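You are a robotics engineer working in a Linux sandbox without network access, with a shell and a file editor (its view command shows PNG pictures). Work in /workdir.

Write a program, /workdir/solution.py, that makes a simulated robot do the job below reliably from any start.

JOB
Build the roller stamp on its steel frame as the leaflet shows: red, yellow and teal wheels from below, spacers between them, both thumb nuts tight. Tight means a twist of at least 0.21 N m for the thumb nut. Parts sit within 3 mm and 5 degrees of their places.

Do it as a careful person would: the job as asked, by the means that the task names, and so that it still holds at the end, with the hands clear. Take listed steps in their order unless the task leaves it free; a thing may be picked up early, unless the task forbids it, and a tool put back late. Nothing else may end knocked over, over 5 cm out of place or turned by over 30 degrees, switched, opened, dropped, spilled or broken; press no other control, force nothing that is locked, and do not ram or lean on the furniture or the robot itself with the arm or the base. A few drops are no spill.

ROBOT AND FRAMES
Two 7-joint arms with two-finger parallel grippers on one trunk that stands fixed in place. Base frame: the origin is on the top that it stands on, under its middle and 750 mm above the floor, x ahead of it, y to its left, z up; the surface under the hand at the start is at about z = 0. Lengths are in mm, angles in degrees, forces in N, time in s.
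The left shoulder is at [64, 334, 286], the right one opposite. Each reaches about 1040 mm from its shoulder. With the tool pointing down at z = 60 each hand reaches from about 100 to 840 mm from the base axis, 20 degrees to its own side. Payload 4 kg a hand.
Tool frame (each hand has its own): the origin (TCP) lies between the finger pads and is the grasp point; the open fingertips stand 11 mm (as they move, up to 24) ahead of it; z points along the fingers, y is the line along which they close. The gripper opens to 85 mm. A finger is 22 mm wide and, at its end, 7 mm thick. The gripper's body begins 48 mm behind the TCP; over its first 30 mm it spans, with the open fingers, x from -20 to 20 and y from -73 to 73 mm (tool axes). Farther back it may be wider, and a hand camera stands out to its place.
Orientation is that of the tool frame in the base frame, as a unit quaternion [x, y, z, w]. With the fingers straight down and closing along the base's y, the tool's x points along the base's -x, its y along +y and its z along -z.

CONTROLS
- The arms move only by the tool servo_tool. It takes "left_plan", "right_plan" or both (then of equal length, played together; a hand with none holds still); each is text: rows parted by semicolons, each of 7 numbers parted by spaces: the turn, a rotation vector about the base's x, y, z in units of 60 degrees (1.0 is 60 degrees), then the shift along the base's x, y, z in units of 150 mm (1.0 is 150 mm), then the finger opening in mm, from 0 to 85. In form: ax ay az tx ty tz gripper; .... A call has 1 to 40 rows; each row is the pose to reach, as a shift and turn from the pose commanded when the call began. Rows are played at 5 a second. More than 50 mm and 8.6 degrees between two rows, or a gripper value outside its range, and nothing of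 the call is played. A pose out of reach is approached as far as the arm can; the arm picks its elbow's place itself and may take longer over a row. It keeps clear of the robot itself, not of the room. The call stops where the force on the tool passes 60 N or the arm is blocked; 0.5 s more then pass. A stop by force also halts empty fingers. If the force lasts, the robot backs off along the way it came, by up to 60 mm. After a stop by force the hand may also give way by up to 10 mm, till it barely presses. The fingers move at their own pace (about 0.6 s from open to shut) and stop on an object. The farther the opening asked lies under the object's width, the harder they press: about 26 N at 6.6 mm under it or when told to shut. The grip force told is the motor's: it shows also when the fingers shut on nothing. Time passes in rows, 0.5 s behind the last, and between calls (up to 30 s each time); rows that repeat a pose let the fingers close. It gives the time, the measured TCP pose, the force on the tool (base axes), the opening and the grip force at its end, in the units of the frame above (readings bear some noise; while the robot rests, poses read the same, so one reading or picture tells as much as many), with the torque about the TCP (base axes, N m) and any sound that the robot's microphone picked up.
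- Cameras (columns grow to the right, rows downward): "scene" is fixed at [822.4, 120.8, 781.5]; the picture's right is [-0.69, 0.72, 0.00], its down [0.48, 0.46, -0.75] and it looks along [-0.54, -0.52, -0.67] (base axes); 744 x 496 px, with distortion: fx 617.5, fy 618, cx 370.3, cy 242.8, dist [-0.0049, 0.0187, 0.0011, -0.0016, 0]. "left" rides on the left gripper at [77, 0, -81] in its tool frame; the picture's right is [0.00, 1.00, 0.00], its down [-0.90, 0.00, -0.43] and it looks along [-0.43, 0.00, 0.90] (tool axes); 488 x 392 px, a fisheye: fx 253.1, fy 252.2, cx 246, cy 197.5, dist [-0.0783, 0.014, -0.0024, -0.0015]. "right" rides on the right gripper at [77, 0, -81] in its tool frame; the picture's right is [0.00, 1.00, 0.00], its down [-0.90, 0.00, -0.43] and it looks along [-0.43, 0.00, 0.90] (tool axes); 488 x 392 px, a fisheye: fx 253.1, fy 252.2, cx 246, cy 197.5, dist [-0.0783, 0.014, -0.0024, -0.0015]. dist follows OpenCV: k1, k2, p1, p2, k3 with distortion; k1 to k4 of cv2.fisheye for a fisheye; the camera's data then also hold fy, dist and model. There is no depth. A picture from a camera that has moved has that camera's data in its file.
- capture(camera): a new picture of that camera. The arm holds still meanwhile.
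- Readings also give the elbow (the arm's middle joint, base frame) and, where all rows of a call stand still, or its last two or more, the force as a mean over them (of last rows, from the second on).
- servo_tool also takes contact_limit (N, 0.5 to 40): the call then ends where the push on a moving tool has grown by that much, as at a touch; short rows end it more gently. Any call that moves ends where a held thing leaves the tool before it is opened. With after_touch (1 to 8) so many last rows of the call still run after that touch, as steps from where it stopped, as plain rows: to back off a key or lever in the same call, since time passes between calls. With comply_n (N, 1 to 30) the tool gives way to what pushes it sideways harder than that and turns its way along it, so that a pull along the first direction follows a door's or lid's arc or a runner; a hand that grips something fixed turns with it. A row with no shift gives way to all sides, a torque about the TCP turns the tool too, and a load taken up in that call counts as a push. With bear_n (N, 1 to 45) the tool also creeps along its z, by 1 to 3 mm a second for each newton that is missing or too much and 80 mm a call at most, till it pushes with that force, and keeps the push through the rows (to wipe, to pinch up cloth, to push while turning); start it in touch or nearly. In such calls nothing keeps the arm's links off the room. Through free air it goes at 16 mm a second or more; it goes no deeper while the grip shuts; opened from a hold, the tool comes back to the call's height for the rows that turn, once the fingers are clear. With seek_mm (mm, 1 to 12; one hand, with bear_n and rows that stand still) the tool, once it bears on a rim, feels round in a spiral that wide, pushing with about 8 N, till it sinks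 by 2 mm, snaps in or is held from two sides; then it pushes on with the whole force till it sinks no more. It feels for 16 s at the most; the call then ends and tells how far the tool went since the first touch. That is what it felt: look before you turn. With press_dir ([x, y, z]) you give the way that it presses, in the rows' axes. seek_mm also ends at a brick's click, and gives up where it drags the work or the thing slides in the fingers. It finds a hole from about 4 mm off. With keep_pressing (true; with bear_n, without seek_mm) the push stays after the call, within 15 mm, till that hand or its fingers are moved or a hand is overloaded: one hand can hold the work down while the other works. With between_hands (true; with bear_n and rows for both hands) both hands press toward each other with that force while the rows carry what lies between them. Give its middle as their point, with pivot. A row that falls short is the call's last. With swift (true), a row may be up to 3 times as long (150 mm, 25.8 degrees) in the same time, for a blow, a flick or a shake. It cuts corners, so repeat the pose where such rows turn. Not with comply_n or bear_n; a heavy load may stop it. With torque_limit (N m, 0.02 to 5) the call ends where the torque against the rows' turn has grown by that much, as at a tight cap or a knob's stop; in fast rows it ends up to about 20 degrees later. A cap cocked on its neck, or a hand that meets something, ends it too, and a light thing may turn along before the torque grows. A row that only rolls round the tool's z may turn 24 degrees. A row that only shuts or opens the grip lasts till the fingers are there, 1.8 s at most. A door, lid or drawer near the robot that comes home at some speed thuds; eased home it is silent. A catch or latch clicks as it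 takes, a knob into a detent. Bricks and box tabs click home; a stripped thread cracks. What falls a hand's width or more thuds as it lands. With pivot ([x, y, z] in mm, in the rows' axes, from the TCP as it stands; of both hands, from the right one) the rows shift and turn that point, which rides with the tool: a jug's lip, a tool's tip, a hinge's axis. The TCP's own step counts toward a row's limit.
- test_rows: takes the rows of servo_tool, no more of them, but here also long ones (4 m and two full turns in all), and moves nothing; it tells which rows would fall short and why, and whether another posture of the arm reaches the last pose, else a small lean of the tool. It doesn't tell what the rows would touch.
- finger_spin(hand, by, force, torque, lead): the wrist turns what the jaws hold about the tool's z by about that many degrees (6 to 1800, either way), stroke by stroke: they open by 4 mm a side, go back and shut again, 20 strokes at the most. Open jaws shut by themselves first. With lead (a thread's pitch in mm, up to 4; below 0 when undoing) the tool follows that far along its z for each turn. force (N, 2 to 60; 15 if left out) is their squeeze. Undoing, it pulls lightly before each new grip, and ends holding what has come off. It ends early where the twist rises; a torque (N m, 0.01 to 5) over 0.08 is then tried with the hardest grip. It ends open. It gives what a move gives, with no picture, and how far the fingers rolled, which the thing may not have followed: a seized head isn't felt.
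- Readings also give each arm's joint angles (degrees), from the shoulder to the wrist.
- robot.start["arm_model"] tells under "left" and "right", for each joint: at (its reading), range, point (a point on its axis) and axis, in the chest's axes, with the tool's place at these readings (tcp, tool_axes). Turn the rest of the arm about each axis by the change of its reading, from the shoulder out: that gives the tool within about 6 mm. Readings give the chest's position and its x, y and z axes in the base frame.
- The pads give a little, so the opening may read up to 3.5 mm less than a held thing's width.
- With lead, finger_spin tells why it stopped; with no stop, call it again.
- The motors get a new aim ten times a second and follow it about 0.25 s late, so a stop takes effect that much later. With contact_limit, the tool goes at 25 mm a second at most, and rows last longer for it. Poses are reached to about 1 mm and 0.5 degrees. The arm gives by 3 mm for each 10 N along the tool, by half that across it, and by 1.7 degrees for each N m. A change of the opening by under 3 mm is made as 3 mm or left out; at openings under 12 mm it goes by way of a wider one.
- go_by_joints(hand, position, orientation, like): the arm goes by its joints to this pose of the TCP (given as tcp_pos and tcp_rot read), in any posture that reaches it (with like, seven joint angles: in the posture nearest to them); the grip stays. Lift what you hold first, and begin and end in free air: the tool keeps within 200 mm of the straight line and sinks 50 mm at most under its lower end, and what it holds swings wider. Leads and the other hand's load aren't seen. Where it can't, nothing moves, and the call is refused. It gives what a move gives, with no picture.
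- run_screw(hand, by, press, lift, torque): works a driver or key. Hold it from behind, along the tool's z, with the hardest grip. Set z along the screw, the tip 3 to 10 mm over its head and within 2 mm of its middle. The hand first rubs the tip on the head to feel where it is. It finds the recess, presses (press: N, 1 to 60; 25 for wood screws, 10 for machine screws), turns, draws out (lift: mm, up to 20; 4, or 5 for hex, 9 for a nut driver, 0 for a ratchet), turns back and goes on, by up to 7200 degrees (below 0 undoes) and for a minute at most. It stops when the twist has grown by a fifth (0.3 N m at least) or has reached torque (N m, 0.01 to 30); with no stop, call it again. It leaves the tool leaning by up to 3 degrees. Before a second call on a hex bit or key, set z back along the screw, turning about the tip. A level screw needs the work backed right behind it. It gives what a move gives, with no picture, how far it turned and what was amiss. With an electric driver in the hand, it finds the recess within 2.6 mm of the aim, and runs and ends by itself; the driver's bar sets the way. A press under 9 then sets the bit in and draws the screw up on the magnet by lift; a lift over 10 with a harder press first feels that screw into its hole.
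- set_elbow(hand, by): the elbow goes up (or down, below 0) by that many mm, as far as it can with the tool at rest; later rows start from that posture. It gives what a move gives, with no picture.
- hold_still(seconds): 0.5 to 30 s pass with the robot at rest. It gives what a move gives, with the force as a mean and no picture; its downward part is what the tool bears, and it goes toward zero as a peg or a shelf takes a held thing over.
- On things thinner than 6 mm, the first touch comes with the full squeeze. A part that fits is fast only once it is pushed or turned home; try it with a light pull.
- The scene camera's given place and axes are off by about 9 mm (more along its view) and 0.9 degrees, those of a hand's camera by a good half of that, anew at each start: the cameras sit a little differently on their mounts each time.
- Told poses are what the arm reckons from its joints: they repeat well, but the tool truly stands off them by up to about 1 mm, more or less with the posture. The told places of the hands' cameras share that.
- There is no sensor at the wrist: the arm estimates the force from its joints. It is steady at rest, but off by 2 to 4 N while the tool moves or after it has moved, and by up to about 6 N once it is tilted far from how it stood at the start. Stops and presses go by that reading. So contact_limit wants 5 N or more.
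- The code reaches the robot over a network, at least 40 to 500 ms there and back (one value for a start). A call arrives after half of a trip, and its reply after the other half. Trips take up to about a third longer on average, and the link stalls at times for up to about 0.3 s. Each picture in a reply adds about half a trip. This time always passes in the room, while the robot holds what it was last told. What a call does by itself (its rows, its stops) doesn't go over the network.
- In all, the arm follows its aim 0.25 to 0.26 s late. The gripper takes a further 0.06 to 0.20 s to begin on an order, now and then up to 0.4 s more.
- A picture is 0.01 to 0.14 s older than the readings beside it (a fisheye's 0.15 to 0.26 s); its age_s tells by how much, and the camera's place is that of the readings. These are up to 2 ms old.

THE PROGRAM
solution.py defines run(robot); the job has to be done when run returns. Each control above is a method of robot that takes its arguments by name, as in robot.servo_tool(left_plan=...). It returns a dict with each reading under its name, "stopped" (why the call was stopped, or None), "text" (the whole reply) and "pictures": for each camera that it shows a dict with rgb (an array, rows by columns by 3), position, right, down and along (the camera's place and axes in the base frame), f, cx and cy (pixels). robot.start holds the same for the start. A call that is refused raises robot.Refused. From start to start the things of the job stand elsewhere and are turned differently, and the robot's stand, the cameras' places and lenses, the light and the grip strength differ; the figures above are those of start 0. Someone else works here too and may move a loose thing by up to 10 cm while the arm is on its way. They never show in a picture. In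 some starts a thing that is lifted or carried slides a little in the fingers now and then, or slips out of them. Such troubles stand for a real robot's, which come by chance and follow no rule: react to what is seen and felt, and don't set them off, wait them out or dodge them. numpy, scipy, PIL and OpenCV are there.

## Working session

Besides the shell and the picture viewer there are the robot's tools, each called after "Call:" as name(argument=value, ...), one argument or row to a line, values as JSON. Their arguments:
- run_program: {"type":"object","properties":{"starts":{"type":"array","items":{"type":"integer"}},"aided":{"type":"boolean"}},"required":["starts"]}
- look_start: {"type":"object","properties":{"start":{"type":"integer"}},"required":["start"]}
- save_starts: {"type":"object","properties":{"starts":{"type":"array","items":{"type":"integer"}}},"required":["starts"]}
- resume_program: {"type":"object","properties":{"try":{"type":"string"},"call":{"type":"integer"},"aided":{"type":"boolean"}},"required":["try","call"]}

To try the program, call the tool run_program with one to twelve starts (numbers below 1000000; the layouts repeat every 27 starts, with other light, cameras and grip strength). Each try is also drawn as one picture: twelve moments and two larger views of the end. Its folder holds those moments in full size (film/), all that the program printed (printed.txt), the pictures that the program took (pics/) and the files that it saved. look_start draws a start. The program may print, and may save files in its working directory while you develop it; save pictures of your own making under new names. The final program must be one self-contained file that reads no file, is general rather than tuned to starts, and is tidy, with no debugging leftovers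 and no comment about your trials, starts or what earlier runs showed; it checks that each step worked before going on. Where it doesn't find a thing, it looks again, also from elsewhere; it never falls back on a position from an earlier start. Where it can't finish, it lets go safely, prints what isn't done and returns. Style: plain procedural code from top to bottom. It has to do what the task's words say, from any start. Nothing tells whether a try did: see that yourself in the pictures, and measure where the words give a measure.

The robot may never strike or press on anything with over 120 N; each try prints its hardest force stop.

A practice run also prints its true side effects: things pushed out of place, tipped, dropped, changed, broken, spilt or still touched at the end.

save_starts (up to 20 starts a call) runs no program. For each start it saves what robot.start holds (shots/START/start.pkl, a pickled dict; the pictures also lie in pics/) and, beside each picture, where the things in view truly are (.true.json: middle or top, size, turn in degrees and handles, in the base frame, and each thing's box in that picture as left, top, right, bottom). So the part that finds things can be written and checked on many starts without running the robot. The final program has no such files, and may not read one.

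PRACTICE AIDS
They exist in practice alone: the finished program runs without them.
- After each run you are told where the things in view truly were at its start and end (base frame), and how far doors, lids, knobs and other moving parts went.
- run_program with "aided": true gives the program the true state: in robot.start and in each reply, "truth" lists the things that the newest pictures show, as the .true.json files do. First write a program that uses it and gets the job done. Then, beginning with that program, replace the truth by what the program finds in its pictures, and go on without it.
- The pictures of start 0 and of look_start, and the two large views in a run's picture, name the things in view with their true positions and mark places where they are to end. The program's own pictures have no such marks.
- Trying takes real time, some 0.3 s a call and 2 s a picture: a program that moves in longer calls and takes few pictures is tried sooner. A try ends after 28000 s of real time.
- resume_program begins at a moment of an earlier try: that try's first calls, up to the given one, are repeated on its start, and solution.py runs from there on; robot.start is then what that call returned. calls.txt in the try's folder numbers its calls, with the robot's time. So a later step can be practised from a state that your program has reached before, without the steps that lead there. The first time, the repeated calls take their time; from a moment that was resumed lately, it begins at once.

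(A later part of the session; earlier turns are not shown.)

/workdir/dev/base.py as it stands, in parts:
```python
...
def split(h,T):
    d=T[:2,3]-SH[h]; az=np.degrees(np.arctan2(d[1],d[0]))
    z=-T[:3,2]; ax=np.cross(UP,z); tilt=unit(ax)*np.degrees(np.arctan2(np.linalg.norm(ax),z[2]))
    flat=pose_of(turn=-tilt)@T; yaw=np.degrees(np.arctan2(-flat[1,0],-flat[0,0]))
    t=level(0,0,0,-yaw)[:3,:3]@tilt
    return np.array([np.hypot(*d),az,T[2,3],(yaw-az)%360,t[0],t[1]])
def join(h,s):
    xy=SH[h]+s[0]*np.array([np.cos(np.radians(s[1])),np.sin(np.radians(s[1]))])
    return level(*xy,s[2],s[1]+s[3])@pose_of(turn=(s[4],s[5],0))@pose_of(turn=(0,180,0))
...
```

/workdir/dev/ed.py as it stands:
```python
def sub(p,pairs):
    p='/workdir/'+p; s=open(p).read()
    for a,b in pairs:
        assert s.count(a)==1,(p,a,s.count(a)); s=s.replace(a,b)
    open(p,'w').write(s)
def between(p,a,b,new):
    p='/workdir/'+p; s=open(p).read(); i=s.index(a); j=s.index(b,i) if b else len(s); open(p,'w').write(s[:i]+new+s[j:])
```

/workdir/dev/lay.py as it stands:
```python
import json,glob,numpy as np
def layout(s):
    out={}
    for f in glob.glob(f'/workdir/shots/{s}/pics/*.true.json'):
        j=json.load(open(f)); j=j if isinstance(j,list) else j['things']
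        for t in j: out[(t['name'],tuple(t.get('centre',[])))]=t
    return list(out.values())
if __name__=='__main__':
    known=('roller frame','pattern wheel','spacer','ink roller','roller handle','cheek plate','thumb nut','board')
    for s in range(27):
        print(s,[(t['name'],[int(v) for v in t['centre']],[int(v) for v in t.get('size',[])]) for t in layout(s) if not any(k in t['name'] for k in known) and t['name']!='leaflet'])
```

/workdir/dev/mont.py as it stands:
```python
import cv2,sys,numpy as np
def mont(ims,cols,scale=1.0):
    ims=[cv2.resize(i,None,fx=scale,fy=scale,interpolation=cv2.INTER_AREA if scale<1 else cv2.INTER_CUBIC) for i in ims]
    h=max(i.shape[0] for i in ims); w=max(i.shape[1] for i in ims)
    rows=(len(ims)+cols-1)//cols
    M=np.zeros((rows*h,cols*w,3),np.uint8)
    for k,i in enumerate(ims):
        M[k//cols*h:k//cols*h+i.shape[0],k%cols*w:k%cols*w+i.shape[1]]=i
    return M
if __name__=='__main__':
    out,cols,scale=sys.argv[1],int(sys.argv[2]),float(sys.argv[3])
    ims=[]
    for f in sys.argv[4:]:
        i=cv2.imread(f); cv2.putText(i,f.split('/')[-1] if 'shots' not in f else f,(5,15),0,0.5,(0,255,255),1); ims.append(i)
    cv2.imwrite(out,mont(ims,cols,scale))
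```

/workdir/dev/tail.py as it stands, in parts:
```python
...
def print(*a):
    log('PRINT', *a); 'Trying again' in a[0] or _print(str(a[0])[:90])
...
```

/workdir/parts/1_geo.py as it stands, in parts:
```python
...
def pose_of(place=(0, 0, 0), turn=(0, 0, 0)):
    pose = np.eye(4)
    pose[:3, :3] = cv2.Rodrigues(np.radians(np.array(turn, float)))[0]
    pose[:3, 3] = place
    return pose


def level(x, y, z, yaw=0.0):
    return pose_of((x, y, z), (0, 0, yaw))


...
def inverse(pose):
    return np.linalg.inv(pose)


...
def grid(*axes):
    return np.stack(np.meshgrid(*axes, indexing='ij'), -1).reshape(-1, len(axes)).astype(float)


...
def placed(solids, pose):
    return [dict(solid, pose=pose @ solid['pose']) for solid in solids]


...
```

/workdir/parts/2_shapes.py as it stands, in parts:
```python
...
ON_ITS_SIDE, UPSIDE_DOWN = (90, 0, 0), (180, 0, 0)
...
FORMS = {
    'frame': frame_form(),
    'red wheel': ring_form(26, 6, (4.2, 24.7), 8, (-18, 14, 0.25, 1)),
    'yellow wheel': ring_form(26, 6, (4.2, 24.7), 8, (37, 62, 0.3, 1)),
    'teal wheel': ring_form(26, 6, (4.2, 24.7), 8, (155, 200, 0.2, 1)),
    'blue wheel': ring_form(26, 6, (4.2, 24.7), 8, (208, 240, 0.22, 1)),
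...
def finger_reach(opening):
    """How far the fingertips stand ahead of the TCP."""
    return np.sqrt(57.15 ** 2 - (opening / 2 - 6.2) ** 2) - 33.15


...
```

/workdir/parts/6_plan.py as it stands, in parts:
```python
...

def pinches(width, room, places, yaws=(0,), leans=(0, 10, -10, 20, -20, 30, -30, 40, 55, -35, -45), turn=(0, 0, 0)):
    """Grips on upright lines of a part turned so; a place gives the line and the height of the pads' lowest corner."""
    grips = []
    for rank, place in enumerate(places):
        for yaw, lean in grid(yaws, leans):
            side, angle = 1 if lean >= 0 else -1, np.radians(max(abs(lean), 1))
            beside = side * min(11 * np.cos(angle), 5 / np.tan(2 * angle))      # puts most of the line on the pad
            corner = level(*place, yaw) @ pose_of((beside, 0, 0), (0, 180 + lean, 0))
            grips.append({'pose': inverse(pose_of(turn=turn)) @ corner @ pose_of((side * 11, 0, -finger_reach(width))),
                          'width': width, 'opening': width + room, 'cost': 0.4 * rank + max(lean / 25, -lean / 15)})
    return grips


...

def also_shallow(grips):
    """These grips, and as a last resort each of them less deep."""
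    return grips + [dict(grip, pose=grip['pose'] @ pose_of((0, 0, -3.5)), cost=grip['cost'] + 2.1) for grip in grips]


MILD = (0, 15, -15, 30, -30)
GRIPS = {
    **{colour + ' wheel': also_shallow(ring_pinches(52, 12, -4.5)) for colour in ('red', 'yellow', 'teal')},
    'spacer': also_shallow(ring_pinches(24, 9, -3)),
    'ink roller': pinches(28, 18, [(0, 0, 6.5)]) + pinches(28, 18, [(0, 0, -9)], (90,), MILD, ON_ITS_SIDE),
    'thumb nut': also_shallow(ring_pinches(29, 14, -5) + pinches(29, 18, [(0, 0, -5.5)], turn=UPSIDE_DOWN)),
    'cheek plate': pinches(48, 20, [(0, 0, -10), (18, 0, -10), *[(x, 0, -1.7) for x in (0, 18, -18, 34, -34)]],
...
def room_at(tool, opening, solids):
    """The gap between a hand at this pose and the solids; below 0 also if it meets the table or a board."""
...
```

View /workdir/runs/031_start89/film.png

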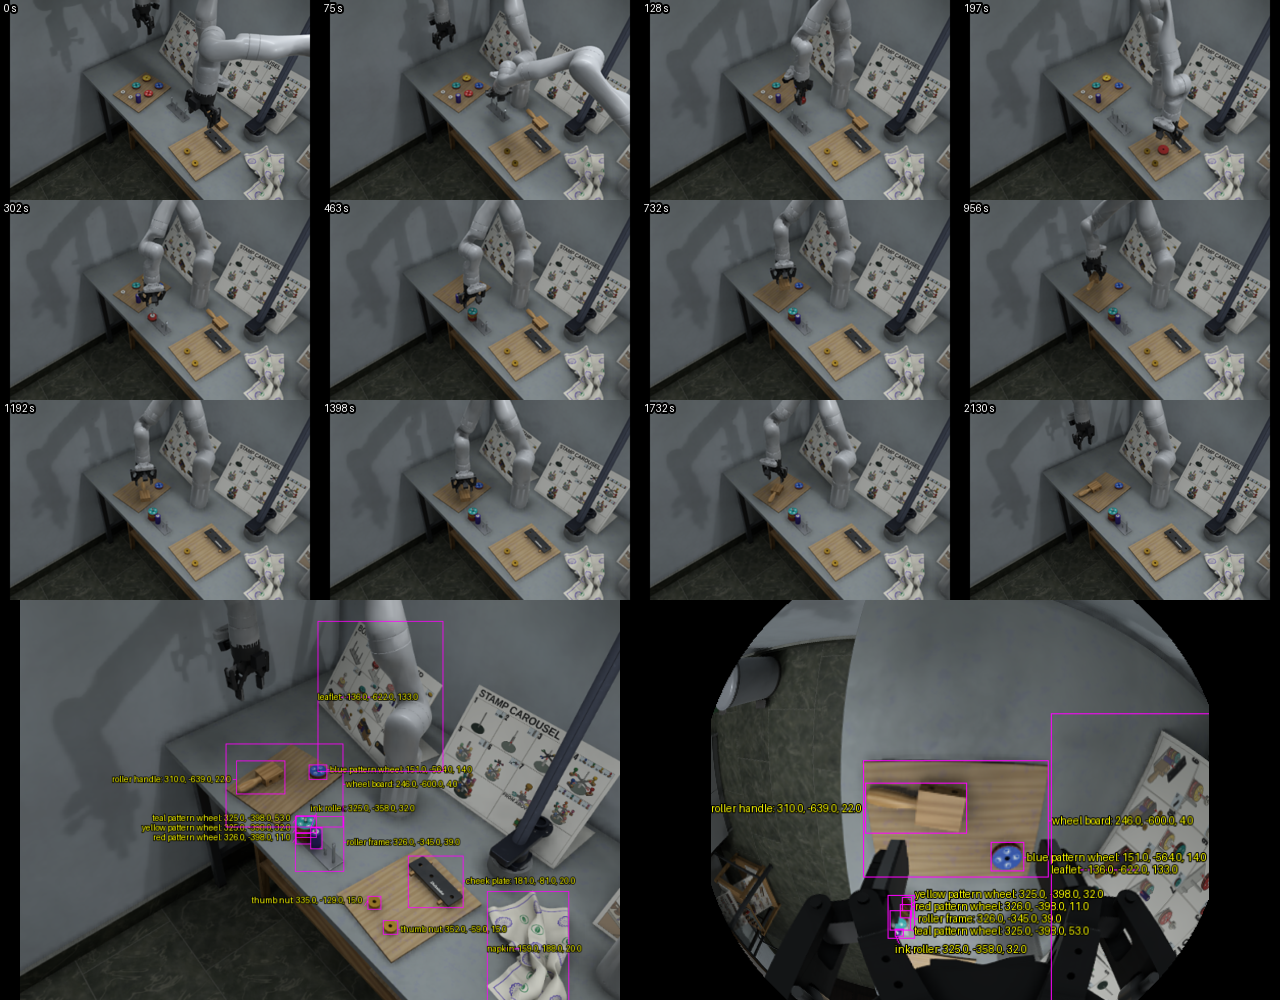

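```bash
cd /workdir; cat dev/t17.py; cat dev/off.py | head -60; ls runs/031_start89/state_* | sed -n '40,60p' | tr '\n' ' '
```

```text
exec(open('/workdir/dev/off.py').read())
# dev/t17.py RUN:n:kind  (n = dump after the failing look): what the planner can do
for a in sys.argv[1:]:
    run,n,kind=a.split(':'); run='runs/'+run; n=int(n)
    ns=sorted(int(p.split('_')[-1][:-4]) for p in glob.glob(run+'/state_*.pkl'))
    s=restore(run,[k for k in ns if k>n][0]); RIG['overhead']=max([OVERHEAD] + [skin_at(thing)[:, 2].max() + 9 for thing in THINGS])
    step=STEPS[len(BUILT)]; part=min(known(kind),key=lambda p:apart(p['pose'],seat_of(step)))
    caps=[int(l.split()[0]) for l in open(run+'/calls.txt') if l.split()[-1]=='capture']; follow(part,[viewat(run,c) for c in [c for c in caps if c<=n][-3:]])
    t=time.time(); picks=list(ways_to_pick(part,part['pose']))
    print(a,part['pose'][:3,3],'z',part['pose'][:3,2],part['flat'],'q %.2f'%part['quality'],error(part,s['reply']['truth']),'picks',len(picks),sorted((round(float(p['cost']),1),p['hand'][0],p['grip']['width']) for p in picks)[:4],'%.1fs'%(time.time()-t))
    t=time.time(); m=move_aside(part,picks,seat_of(step))
    if m: print('    move',m['hand'],'%.1f'%m['cost'],m['goal'][:3,3],m['goal'][:3,2],'%.1fs'%(time.time()-t))
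    p=push_aside(part); print('    push',p and (p[0],p[1][:3,3],p[2][:3,3],p[1][:3,2]),'%.1fs'%(time.time()-t))
import sys,json,glob,pickle,time
sys.path.insert(0,'/workdir/dev')
from mont import mont
from lay import layout
for _f in sorted(glob.glob('/workdir/parts/*.py')): exec(compile(open(_f).read(),_f,'exec'))
CAM_IN_TOOL=np.eye(4); CAM_IN_TOOL[:3,:3]=np.array([[0,1,0],[-.9031,0,-.4294],[-.4294,0,.9031]]).T; CAM_IN_TOOL[:3,3]=[76.2,0,-81.2]
def yaw_of(pose):
    return np.degrees(np.arctan2(pose[1, 0], pose[0, 0]))
def tilt_of(pose):
    return np.degrees(np.arccos(min(1, abs(pose[2, 2]))))
def loadv(path,opening=85):
    j=json.load(open(path.replace('.png','.json'))); j['rgb']=cv2.imread(path)[:,:,::-1].copy()
    v=view_of(j,'left' if 'left' in path else 'right',np.eye(4),opening); tool=v['told']@inverse(CAM_IN_TOOL)
    v=view_of(j,v['hand'],tool,opening); v['rgb']=j['rgb']; v['path']=path; return v
def draw(view,items,scale=2,crop=None):
    im=cv2.resize(view['rgb'][:,:,::-1],None,fx=scale,fy=scale,interpolation=cv2.INTER_CUBIC); allp=[]
    for it in items:
        p,t=visible_edges(view,it,solids_of(*neighbours(it)))
        if not len(p): continue
        px=(pixels_of(view,p)+.5)*scale-.5; allp.append(px)
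        for u in px: cv2.circle(im,(int(round(u[0])),int(round(u[1]))),1,(0,255,0),-1)
    if crop and allp:
        a=np.concatenate(allp); lo=np.maximum(a.min(0)-25,0).astype(int); hi=(a.max(0)+25).astype(int)
        im=im[lo[1]:hi[1],lo[0]:hi[0]]
    if crop: im=cv2.resize(im,None,fx=crop/max(im.shape),fy=crop/max(im.shape),interpolation=cv2.INTER_AREA)
    return im
TRUE={'frame':'roller frame','red wheel':'red pattern','yellow wheel':'yellow pattern','teal wheel':'teal pattern','blue wheel':'blue pattern','spacer':'spacer','ink roller':'ink roller','handle':'roller handle','cheek plate':'cheek plate','thumb nut':'thumb nut','board':' board'}
def error(item,L):
    c=carried(item['pose'],{'frame':(0,0,39),'handle':(39,0,0)}.get(item['kind'],(0,0,0)))
    ts=[t for t in L if TRUE[item['kind']] in t['name'] and 'centre' in t]
    if not ts: return None
    t=min(ts,key=lambda t:np.linalg.norm(c-t['centre'])); e=c-t['centre']
    dy=wrapped(yaw_of(item['pose'])-t['yaw']) if item['kind'] in('frame','handle','cheek plate') else 0
    if item['kind']=='board': e[2]=0
    return np.r_[e,dy,tilt_of(item['pose'])-min(t['tilt'],180-t['tilt']) if item['kind']!='board' else 0]
def reset():
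    THINGS.clear(); BOARDS.clear(); BUILT.clear(); FORMS["frame"]=frame_form(); MOUNTS['left']=np.eye(4); MOUNTS['right']=np.eye(4)
def restore(run,n):
    s=pickle.load(open('%s/state_%03d.pkl'%(run,n),'rb'))
    THINGS[:]=s['THINGS']; BOARDS[:]=s['BOARDS']; BUILT[:]=s['BUILT']; MOUNTS.update(s['MOUNTS']); HANDS.update(s['HANDS']); FORMS['frame']=assembly_form(BUILT)
    RIG['reply']=s['reply']
    if s['site'] is not None: RIG['site']=s['site']
    return s
def viewat(run,n):
    s=pickle.load(open('%s/state_%03d.pkl'%(run,n),'rb')); p=picat(run,n)
    h='left' if 'left' in p else 'right'; return loadv(p,min(85,max(0,s['reply'][h+'_width'])))
def picat(run,n):
    caps=[int(l.split()[0]) for l in open(run+'/calls.txt') if l.split()[-1]=='capture']
    ps=sorted([p for p in glob.glob(run+'/pics/*.png') if '/000_' not in p],key=lambda p:int(p.split('/')[-1].split('_')[0]))
    return ps[caps.index(n)]
def sheet(ims,cols,size,out='dev/m1.png'):
    W=np.zeros(((len(ims)+cols-1)//cols*size,cols*size,3),np.uint8)
    for i,im in enumerate(ims):
        f=size/max(im.shape[:2]); im=cv2.resize(im,None,fx=f,fy=f,interpolation=cv2.INTER_AREA)[:size,:size]
        W[(i//cols)*size:(i//cols)*size+im.shape[0],(i%cols)*size:(i%cols)*size+im.shape[1]]=im
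    cv2.imwrite('/workdir/'+out,W)
RIG['overhead']=OVERHEAD
np.set_printoptions(suppress=True,precision=2,linewidth=200)
runs/031_start89/state_1039.pkl runs/031_start89/state_1044.pkl runs/031_start89/state_1049.pkl runs/031_start89/state_1055.pkl runs/031_start89/state_1058.pkl runs/031_start89/state_1062.pkl runs/031_start89/state_1064.pkl runs/031_start89/state_1069.pkl runs/031_start89/state_107.pkl runs/031_start89/state_1074.pkl runs/031_start89/state_1080.pkl runs/031_start89/state_1083.pkl runs/031_start89/state_1087.pkl runs/031_start89/state_1089.pkl runs/031_start89/state_109.pkl runs/031_start89/state_1094.pkl runs/031_start89/state_1099.pkl runs/031_start89/state_1105.pkl runs/031_start89/state_1108.pkl runs/031_start89/state_1113.pkl runs/031_start89/state_1115.pkl 
```

```bash
cd /workdir; cat > dev/t20.py <<'EOF'
exec(open('/workdir/dev/off.py').read())
# own room of each grip on a part in each rest (independent of reach)
for kind in sys.argv[1].split(','):
  for r,way in enumerate(FORMS[kind]['rests']):
    pose=level(0,0,0)@way['pose']; part={'kind':kind,'pose':pose}; out=[]
    for g in GRIPS[kind]:
        best=-9
        for tw in FORMS[kind]['twins']:
            tool=pose@tw@g['pose']
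            if tool[2,2]<-0.45:
                if room_at(tool,g['width'],[])>0: best=max(best,4*room_at(tool,g['opening'],placed(FORMS[kind]['solids'],pose)))
        if best>-9: out.append('%d/%.1f:%.1f'%(g['width'],g['cost'],best))
    print(kind,r,' '.join(out))
EOF
python3 dev/t20.py handle; git -C /workdir status 2>/dev/null | head -1; mkdir -p /tmp/pp; cp parts/6_plan.py /tmp/pp/6_new.py; cp dev/old/parts_030/6_plan.py parts/6_plan.py; echo OLD;  python3 dev/t20.py handle; python3 dev/t17.py 031_start89:402:handle; cp /tmp/pp/6_new.py parts/6_plan.py
```

```text
handle 0 28/0.0:40.0 28/0.6:40.0 28/1.0:40.0 28/1.2:40.0 28/2.0:40.0 28/0.0:40.0 28/0.6:40.0 28/1.0:40.0 28/1.2:40.0 28/2.0:40.0 64/2.2:11.8 64/2.3:17.1 64/3.0:14.4 64/2.2:11.8 64/2.3:17.1 64/3.0:14.4
handle 1 54/0.0:27.0 54/0.6:27.0 54/1.0:27.0 54/1.2:27.0 54/2.0:27.0 54/0.0:27.0 54/0.6:27.0 54/1.0:27.0 54/1.2:27.0 54/2.0:27.0 54/0.4:27.0 54/1.0:27.0 54/1.4:27.0 54/1.6:27.0 54/2.4:27.0 54/0.4:27.0 54/1.0:27.0 54/1.4:27.0 54/1.6:27.0 54/2.4:27.0
OLD
handle 0 28/0.0:40.0 28/0.6:40.0 28/1.0:40.0 28/1.2:40.0 28/2.0:40.0 28/0.0:40.0 28/0.6:40.0 28/1.0:40.0 28/1.2:40.0 28/2.0:40.0 64/2.2:17.3 64/2.3:23.8 64/3.0:20.7 64/2.2:17.3 64/2.3:23.8 64/3.0:20.7
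handle 1 64/2.2:17.3 64/2.3:23.8 64/3.0:20.7 64/2.2:17.3 64/2.3:23.8 64/3.0:20.7 54/0.0:27.0 54/0.6:27.0 54/1.0:27.0 54/1.2:27.0 54/2.0:27.0 54/0.0:27.0 54/0.6:27.0 54/1.0:27.0 54/1.2:27.0 54/2.0:27.0 54/0.4:27.0 54/1.0:27.0 54/1.4:27.0 54/1.6:27.0 54/2.4:27.0 54/0.4:27.0 54/1.0:27.0 54/1.4:27.0 54/1.6:27.0 54/2.4:27.0
031_start89:402:handle [ 270.06 -544.01   22.  ] z [-0.87  0.49 -0.  ] True q 0.40 [-0.22 -1.91  0.    0.37 -0.  ] picks 18 [(0.0, 'r', 54), (0.0, 'r', 54), (0.4, 'r', 54), (0.4, 'r', 54)] 0.1s
    move right 4.6 [ 318.   -760.     27.25] [0. 0. 1.] 2.0s
    push ('right', array([ 256.21, -484.72,   33.16]), array([ 256.21, -529.72,   33.16]), array([-0., -0., -1.])) 2.4s
```

```bash
cd /workdir; cp dev/old/parts_030/6_plan.py parts/6_plan.py; K="red wheel,spacer,ink roller,thumb nut,cheek plate,handle,frame"; python3 dev/t20.py "$K" > /tmp/old.txt
cat > /tmp/e2.py <<'EOF'
exec(open('/workdir/dev/ed.py').read())
between('parts/6_plan.py','def pinches(','def also_shallow(', '''MILD = (0, 15, -15, 30, -30)        # leans of the hand
STRONG = (0, 10, -10, 20, -20, 30, -30, 40, 55, -35, -45)


def pinches(width, room, places, yaws=(0,), leans=STRONG, turn=(0, 0, 0), thin=False):
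    """Grips on upright lines of a part turned so; a place gives the line and the height of the pads' lowest corner."""
    grips = []
    for rank, place in enumerate(places):
        for yaw, lean in grid(yaws, leans):
            side, beside = 1 if lean >= 0 else -1, 11 * (1 - abs(lean) / 80)
            if thin and abs(lean) > 10:     # the corner itself has to be near the line
                beside = 5 / np.tan(np.radians(2 * abs(lean)))
            corner = level(*place, yaw) @ pose_of((side * beside, 0, 0), (0, 180 + lean, 0))
            grips.append({'pose': inverse(pose_of(turn=turn)) @ corner @ pose_of((side * 11, 0, -finger_reach(width))),
                          'width': width, 'opening': width + room, 'cost': 0.4 * rank + max(lean / 25, -lean / 15)})
    return grips


def ring_pinches(width, thickness, height):
    """Grips across a ring that lies flat or stands on its edge, and on the faces of one that stands."""
    return pinches(width, 18, [(0, 0, height)], thin=True) \\
        + pinches(width, 18, [(0, 0, -8)], (90, 270), MILD, ON_ITS_SIDE) \\
        + pinches(thickness, 18, [(0, 0, max(-6, width / 2 - 20))], (0, 180), MILD, ON_ITS_SIDE)


''')
sub('parts/6_plan.py', [("MILD = (0, 15, -15, 30, -30)\nGRIPS", "GRIPS"), ("pinches(29, 18, [(0, 0, -5.5)], turn=UPSIDE_DOWN))", "pinches(29, 18, [(0, 0, -5.5)], turn=UPSIDE_DOWN, thin=True))")])
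EOF
python3 /tmp/e2.py; dev/mk;  python3 dev/t20.py "$K" > /tmp/new.txt; python3 - <<'EOF'
from collections import Counter
for a,b in zip(open('/tmp/old.txt'),open('/tmp/new.txt')):
    A=Counter(x.split(':')[0] for x in a.split() if ':' in x and float(x.split(':')[1])>=3); B=Counter(x.split(':')[0] for x in b.split() if ':' in x and float(x.split(':')[1])>=3)
    print(' '.join(w for w in a.split() if ':' not in w), sum(A.values()), sum(B.values()), 'lost', dict(A-B), 'won', dict(B-A))
EOF
sed -n 1,50p parts/6_plan.py
```

```text
red wheel 0 22 22 lost {} won {}
red wheel 1 50 50 lost {} won {}
spacer 0 22 22 lost {} won {}
spacer 1 46 40 lost {'24/2.2': 1, '24/3.0': 1, '24/4.1': 1, '24/4.3': 1, '24/4.4': 1, '24/5.1': 1} won {}
ink roller 0 12 12 lost {} won {}
ink roller 1 9 9 lost {} won {}
thumb nut 0 22 22 lost {} won {}
thumb nut 1 56 44 lost {'29/2.0': 2, '29/2.2': 2, '29/2.3': 2, '29/3.0': 2, '29/4.1': 2, '29/4.4': 2} won {}
thumb nut 2 22 22 lost {} won {}
cheek plate 0 50 50 lost {} won {}
handle 0 16 16 lost {} won {}
handle 1 26 26 lost {} won {}
frame 0 104 104 lost {} won {}
# ---------------------------------------------------------------- choosing grips and places

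MILD = (0, 15, -15, 30, -30)        # leans of the hand
STRONG = (0, 10, -10, 20, -20, 30, -30, 40, 55, -35, -45)


def pinches(width, room, places, yaws=(0,), leans=STRONG, turn=(0, 0, 0), thin=False):
    """Grips on upright lines of a part turned so; a place gives the line and the height of the pads' lowest corner."""
    grips = []
    for rank, place in enumerate(places):
        for yaw, lean in grid(yaws, leans):
            side, beside = 1 if lean >= 0 else -1, 11 * (1 - abs(lean) / 80)
            if thin and abs(lean) > 10:     # the corner itself has to be near the line
                beside = 5 / np.tan(np.radians(2 * abs(lean)))
            corner = level(*place, yaw) @ pose_of((side * beside, 0, 0), (0, 180 + lean, 0))
            grips.append({'pose': inverse(pose_of(turn=turn)) @ corner @ pose_of((side * 11, 0, -finger_reach(width))),
                          'width': width, 'opening': width + room, 'cost': 0.4 * rank + max(lean / 25, -lean / 15)})
    return grips


def ring_pinches(width, thickness, height):
    """Grips across a ring that lies flat or stands on its edge, and on the faces of one that stands."""
    return pinches(width, 18, [(0, 0, height)], thin=True) \
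        + pinches(width, 18, [(0, 0, -8)], (90, 270), MILD, ON_ITS_SIDE) \
        + pinches(thickness, 18, [(0, 0, max(-6, width / 2 - 20))], (0, 180), MILD, ON_ITS_SIDE)


def also_shallow(grips):
    """These grips, and as a last resort each of them less deep."""
    return grips + [dict(grip, pose=grip['pose'] @ pose_of((0, 0, -3.5)), cost=grip['cost'] + 2.1) for grip in grips]


GRIPS = {
    **{colour + ' wheel': also_shallow(ring_pinches(52, 12, -4.5)) for colour in ('red', 'yellow', 'teal')},
    'spacer': also_shallow(ring_pinches(24, 9, -3)),
    'ink roller': pinches(28, 18, [(0, 0, 6.5)]) + pinches(28, 18, [(0, 0, -9)], (90,), MILD, ON_ITS_SIDE),
    'thumb nut': also_shallow(ring_pinches(29, 14, -5) + pinches(29, 18, [(0, 0, -5.5)], turn=UPSIDE_DOWN, thin=True)),
    'cheek plate': pinches(48, 20, [(0, 0, -10), (18, 0, -10), *[(x, 0, -1.7) for x in (0, 18, -18, 34, -34)]],
                           (0, 180), MILD),
    'handle': pinches(28, 20, [(12, 0, 6.5)], (0, 180), MILD)
    + pinches(64, 12, [(0, 0, 11.5)], (90, 270), (55, -35, -45))
    + pinches(54, 14, [(10, 0, -2), (10, 0, 4)], (0, 180), MILD, ON_ITS_SIDE),
    'frame': pinches(8, 18, [(PIN, 0, 44), (PIN, 0, 54)], range(0, 360, 30), MILD),
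}
HOLDS = pinches(26, 28, [(123, 0, 18)], leans=(65, 58))     # on the built-in handle, in the frame's axes
PUSHES = pinches(0, 0, [(-18, y, z) for y in (0, 8, -8) for z in (1.5, 7)], range(0, 360, 90), (0, 20, -20, 40, -40))
WORKROOM = [box((37, 0, 45), (135, 58, 45))]        # what has to be free around the frame, in its axes


def room_at(tool, opening, solids):
```

```bash
cd /workdir; python3 dev/t17.py 031_start89:402:handle; for s in 67 70 71 72 75 76 74; do r=030_start$s; n=$(awk '/TAKE thumb nut/{k=1} k&&/  missing/{print $1; exit}' runs/$r/log.txt); echo "$r:$n:thumb nut"; done > /tmp/cases; cat /tmp/cases | tr '\n' '\0' | xargs -0 -n1 -P2 python3 dev/t17.py 2>&1 | cut -c1-230
```

```text
031_start89:402:handle [ 270.06 -544.01   22.  ] z [-0.87  0.49 -0.  ] True q 0.40 [-0.22 -1.91  0.    0.37 -0.  ] picks 18 [(0.0, 'r', 54), (0.0, 'r', 54), (0.4, 'r', 54), (0.4, 'r', 54)] 0.1s
    move right 4.6 [ 318.   -760.     27.25] [0. 0. 1.] 1.9s
    push ('right', array([ 256.21, -484.72,   33.16]), array([ 256.21, -529.72,   33.16]), array([-0., -0., -1.])) 2.3s
030_start67:1142:thumb nut [ 354.47 -150.28   15.  ] z [ 0. -0.  1.] True q 0.81 [ 0.47 -0.28  0.    0.    0.  ] picks 40 [(0.0, 'l', 29), (0.0, 'r', 29), (0.4, 'l', 29), (0.5, 'r', 29)] 3.5s
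    move right 0.0 [ 270. -112.   15.] [0. 0. 1.] 6.6s
    push ('right', array([ 386.58, -155.94,   33.16]), array([ 317.64, -143.79,   33.16]), array([-0.,  0., -1.])) 6.7s
030_start70:682:thumb nut [ 294.6  -102.04   15.  ] z [ 0. -0. -1.] True q 0.87 [ 0.6  -0.04  0.    0.    0.  ] picks 40 [(0.0, 'l', 29), (0.0, 'r', 29), (0.4, 'l', 29), (0.4, 'r', 29)] 3.0s
    move left 11.1 [ 294.  -112.    22.7] [0.87 0.5  0.  ] 33.6s
    push ('right', array([ 315.58, -127.05,   33.16]), array([286.66, -92.58,  33.16]), array([-0.,  0., -1.])) 33.7s
030_start72:709:thumb nut [ 336.42 -138.16   15.  ] z [-0. -0.  1.] True q 0.76 [1.42 0.84 0.   0.   0.  ] picks 40 [(0.0, 'l', 29), (0.0, 'r', 29), (0.4, 'l', 29), (0.4, 'r', 29)] 3.0s
    move right 0.0 [ 294. -136.   15.] [0. 0. 1.] 5.9s
    push ('right', array([ 368.44, -143.8 ,   33.16]), array([ 299.5 , -131.65,   33.16]), array([-0.,  0., -1.])) 6.0s
030_start71:782:thumb nut [ 314.94 -171.42   15.  ] z [-0. -0. -1.] True q 0.87 [-0.06  0.58  0.    0.    0.  ] picks 38 [(0.0, 'l', 29), (0.0, 'r', 29), (0.4, 'l', 29), (0.5, 'r', 29)] 2.8s
    move left 11.3 [ 366.  -112.    14.7] [0.87 0.5  0.  ] 42.1s
    push ('right', array([ 339.91, -192.38,   33.16]), array([ 305.44, -163.45,   33.16]), array([-0., -0., -1.])) 42.2s
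030_start75:841:thumb nut [ 308.8  -132.47   15.  ] z [-0. -0.  1.] True q 0.96 [-0.2  -0.47  0.    0.    0.  ] picks 40 [(0.0, 'l', 29), (0.0, 'r', 29), (0.4, 'l', 29), (0.5, 'r', 29)] 3.6s
    move right 0.0 [270.  32.   7.] [0. 0. 1.] 6.1s
    push ('right', array([ 341.49, -132.47,   33.16]), array([ 296.49, -132.47,   33.16]), array([-0.,  0., -1.])) 6.3s
030_start74:691:thumb nut [ 328.03 -138.18   15.  ] z [-0. -0.  1.] True q 0.91 [ 0.03 -0.18  0.    0.    0.  ] picks 40 [(0.0, 'l', 29), (0.0, 'r', 29), (0.4, 'l', 29), (0.4, 'r', 29)] 2.7s
    move right 0.0 [ 270. -112.   15.] [0. 0. 1.] 5.3s
    push ('right', array([ 360.04, -143.83,   33.16]), array([ 291.1 , -131.67,   33.16]), array([-0.,  0., -1.])) 5.5s
030_start76:629:thumb nut [ 282.21 -278.13    7.  ] z [ 0.  0. -1.] True q 0.78 [ 0.21  0.87 -0.    0.    0.  ] picks 5 [(3.6, 'l', 29), (5.4, 'l', 29), (5.6, 'l', 29), (7.4, 'l', 29)] 1.3s
    move right 16.6 [ 318.  -760.    14.7] [0.87 0.5  0.  ] 30.5s
    push None 36.3s
```

```bash
cd /workdir; dev/mk chaos "{'*':0.0,'thumb nut':1.0,'where':[0.3,0.4,0.15,0.15],'seed':2}"; tail -1 solution.py
```

```text
tighten_nuts = lambda *a: True; _CHAOS = {'*':0.0,'thumb nut':1.0,'where':[0.3,0.4,0.15,0.15],'seed':2}
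```

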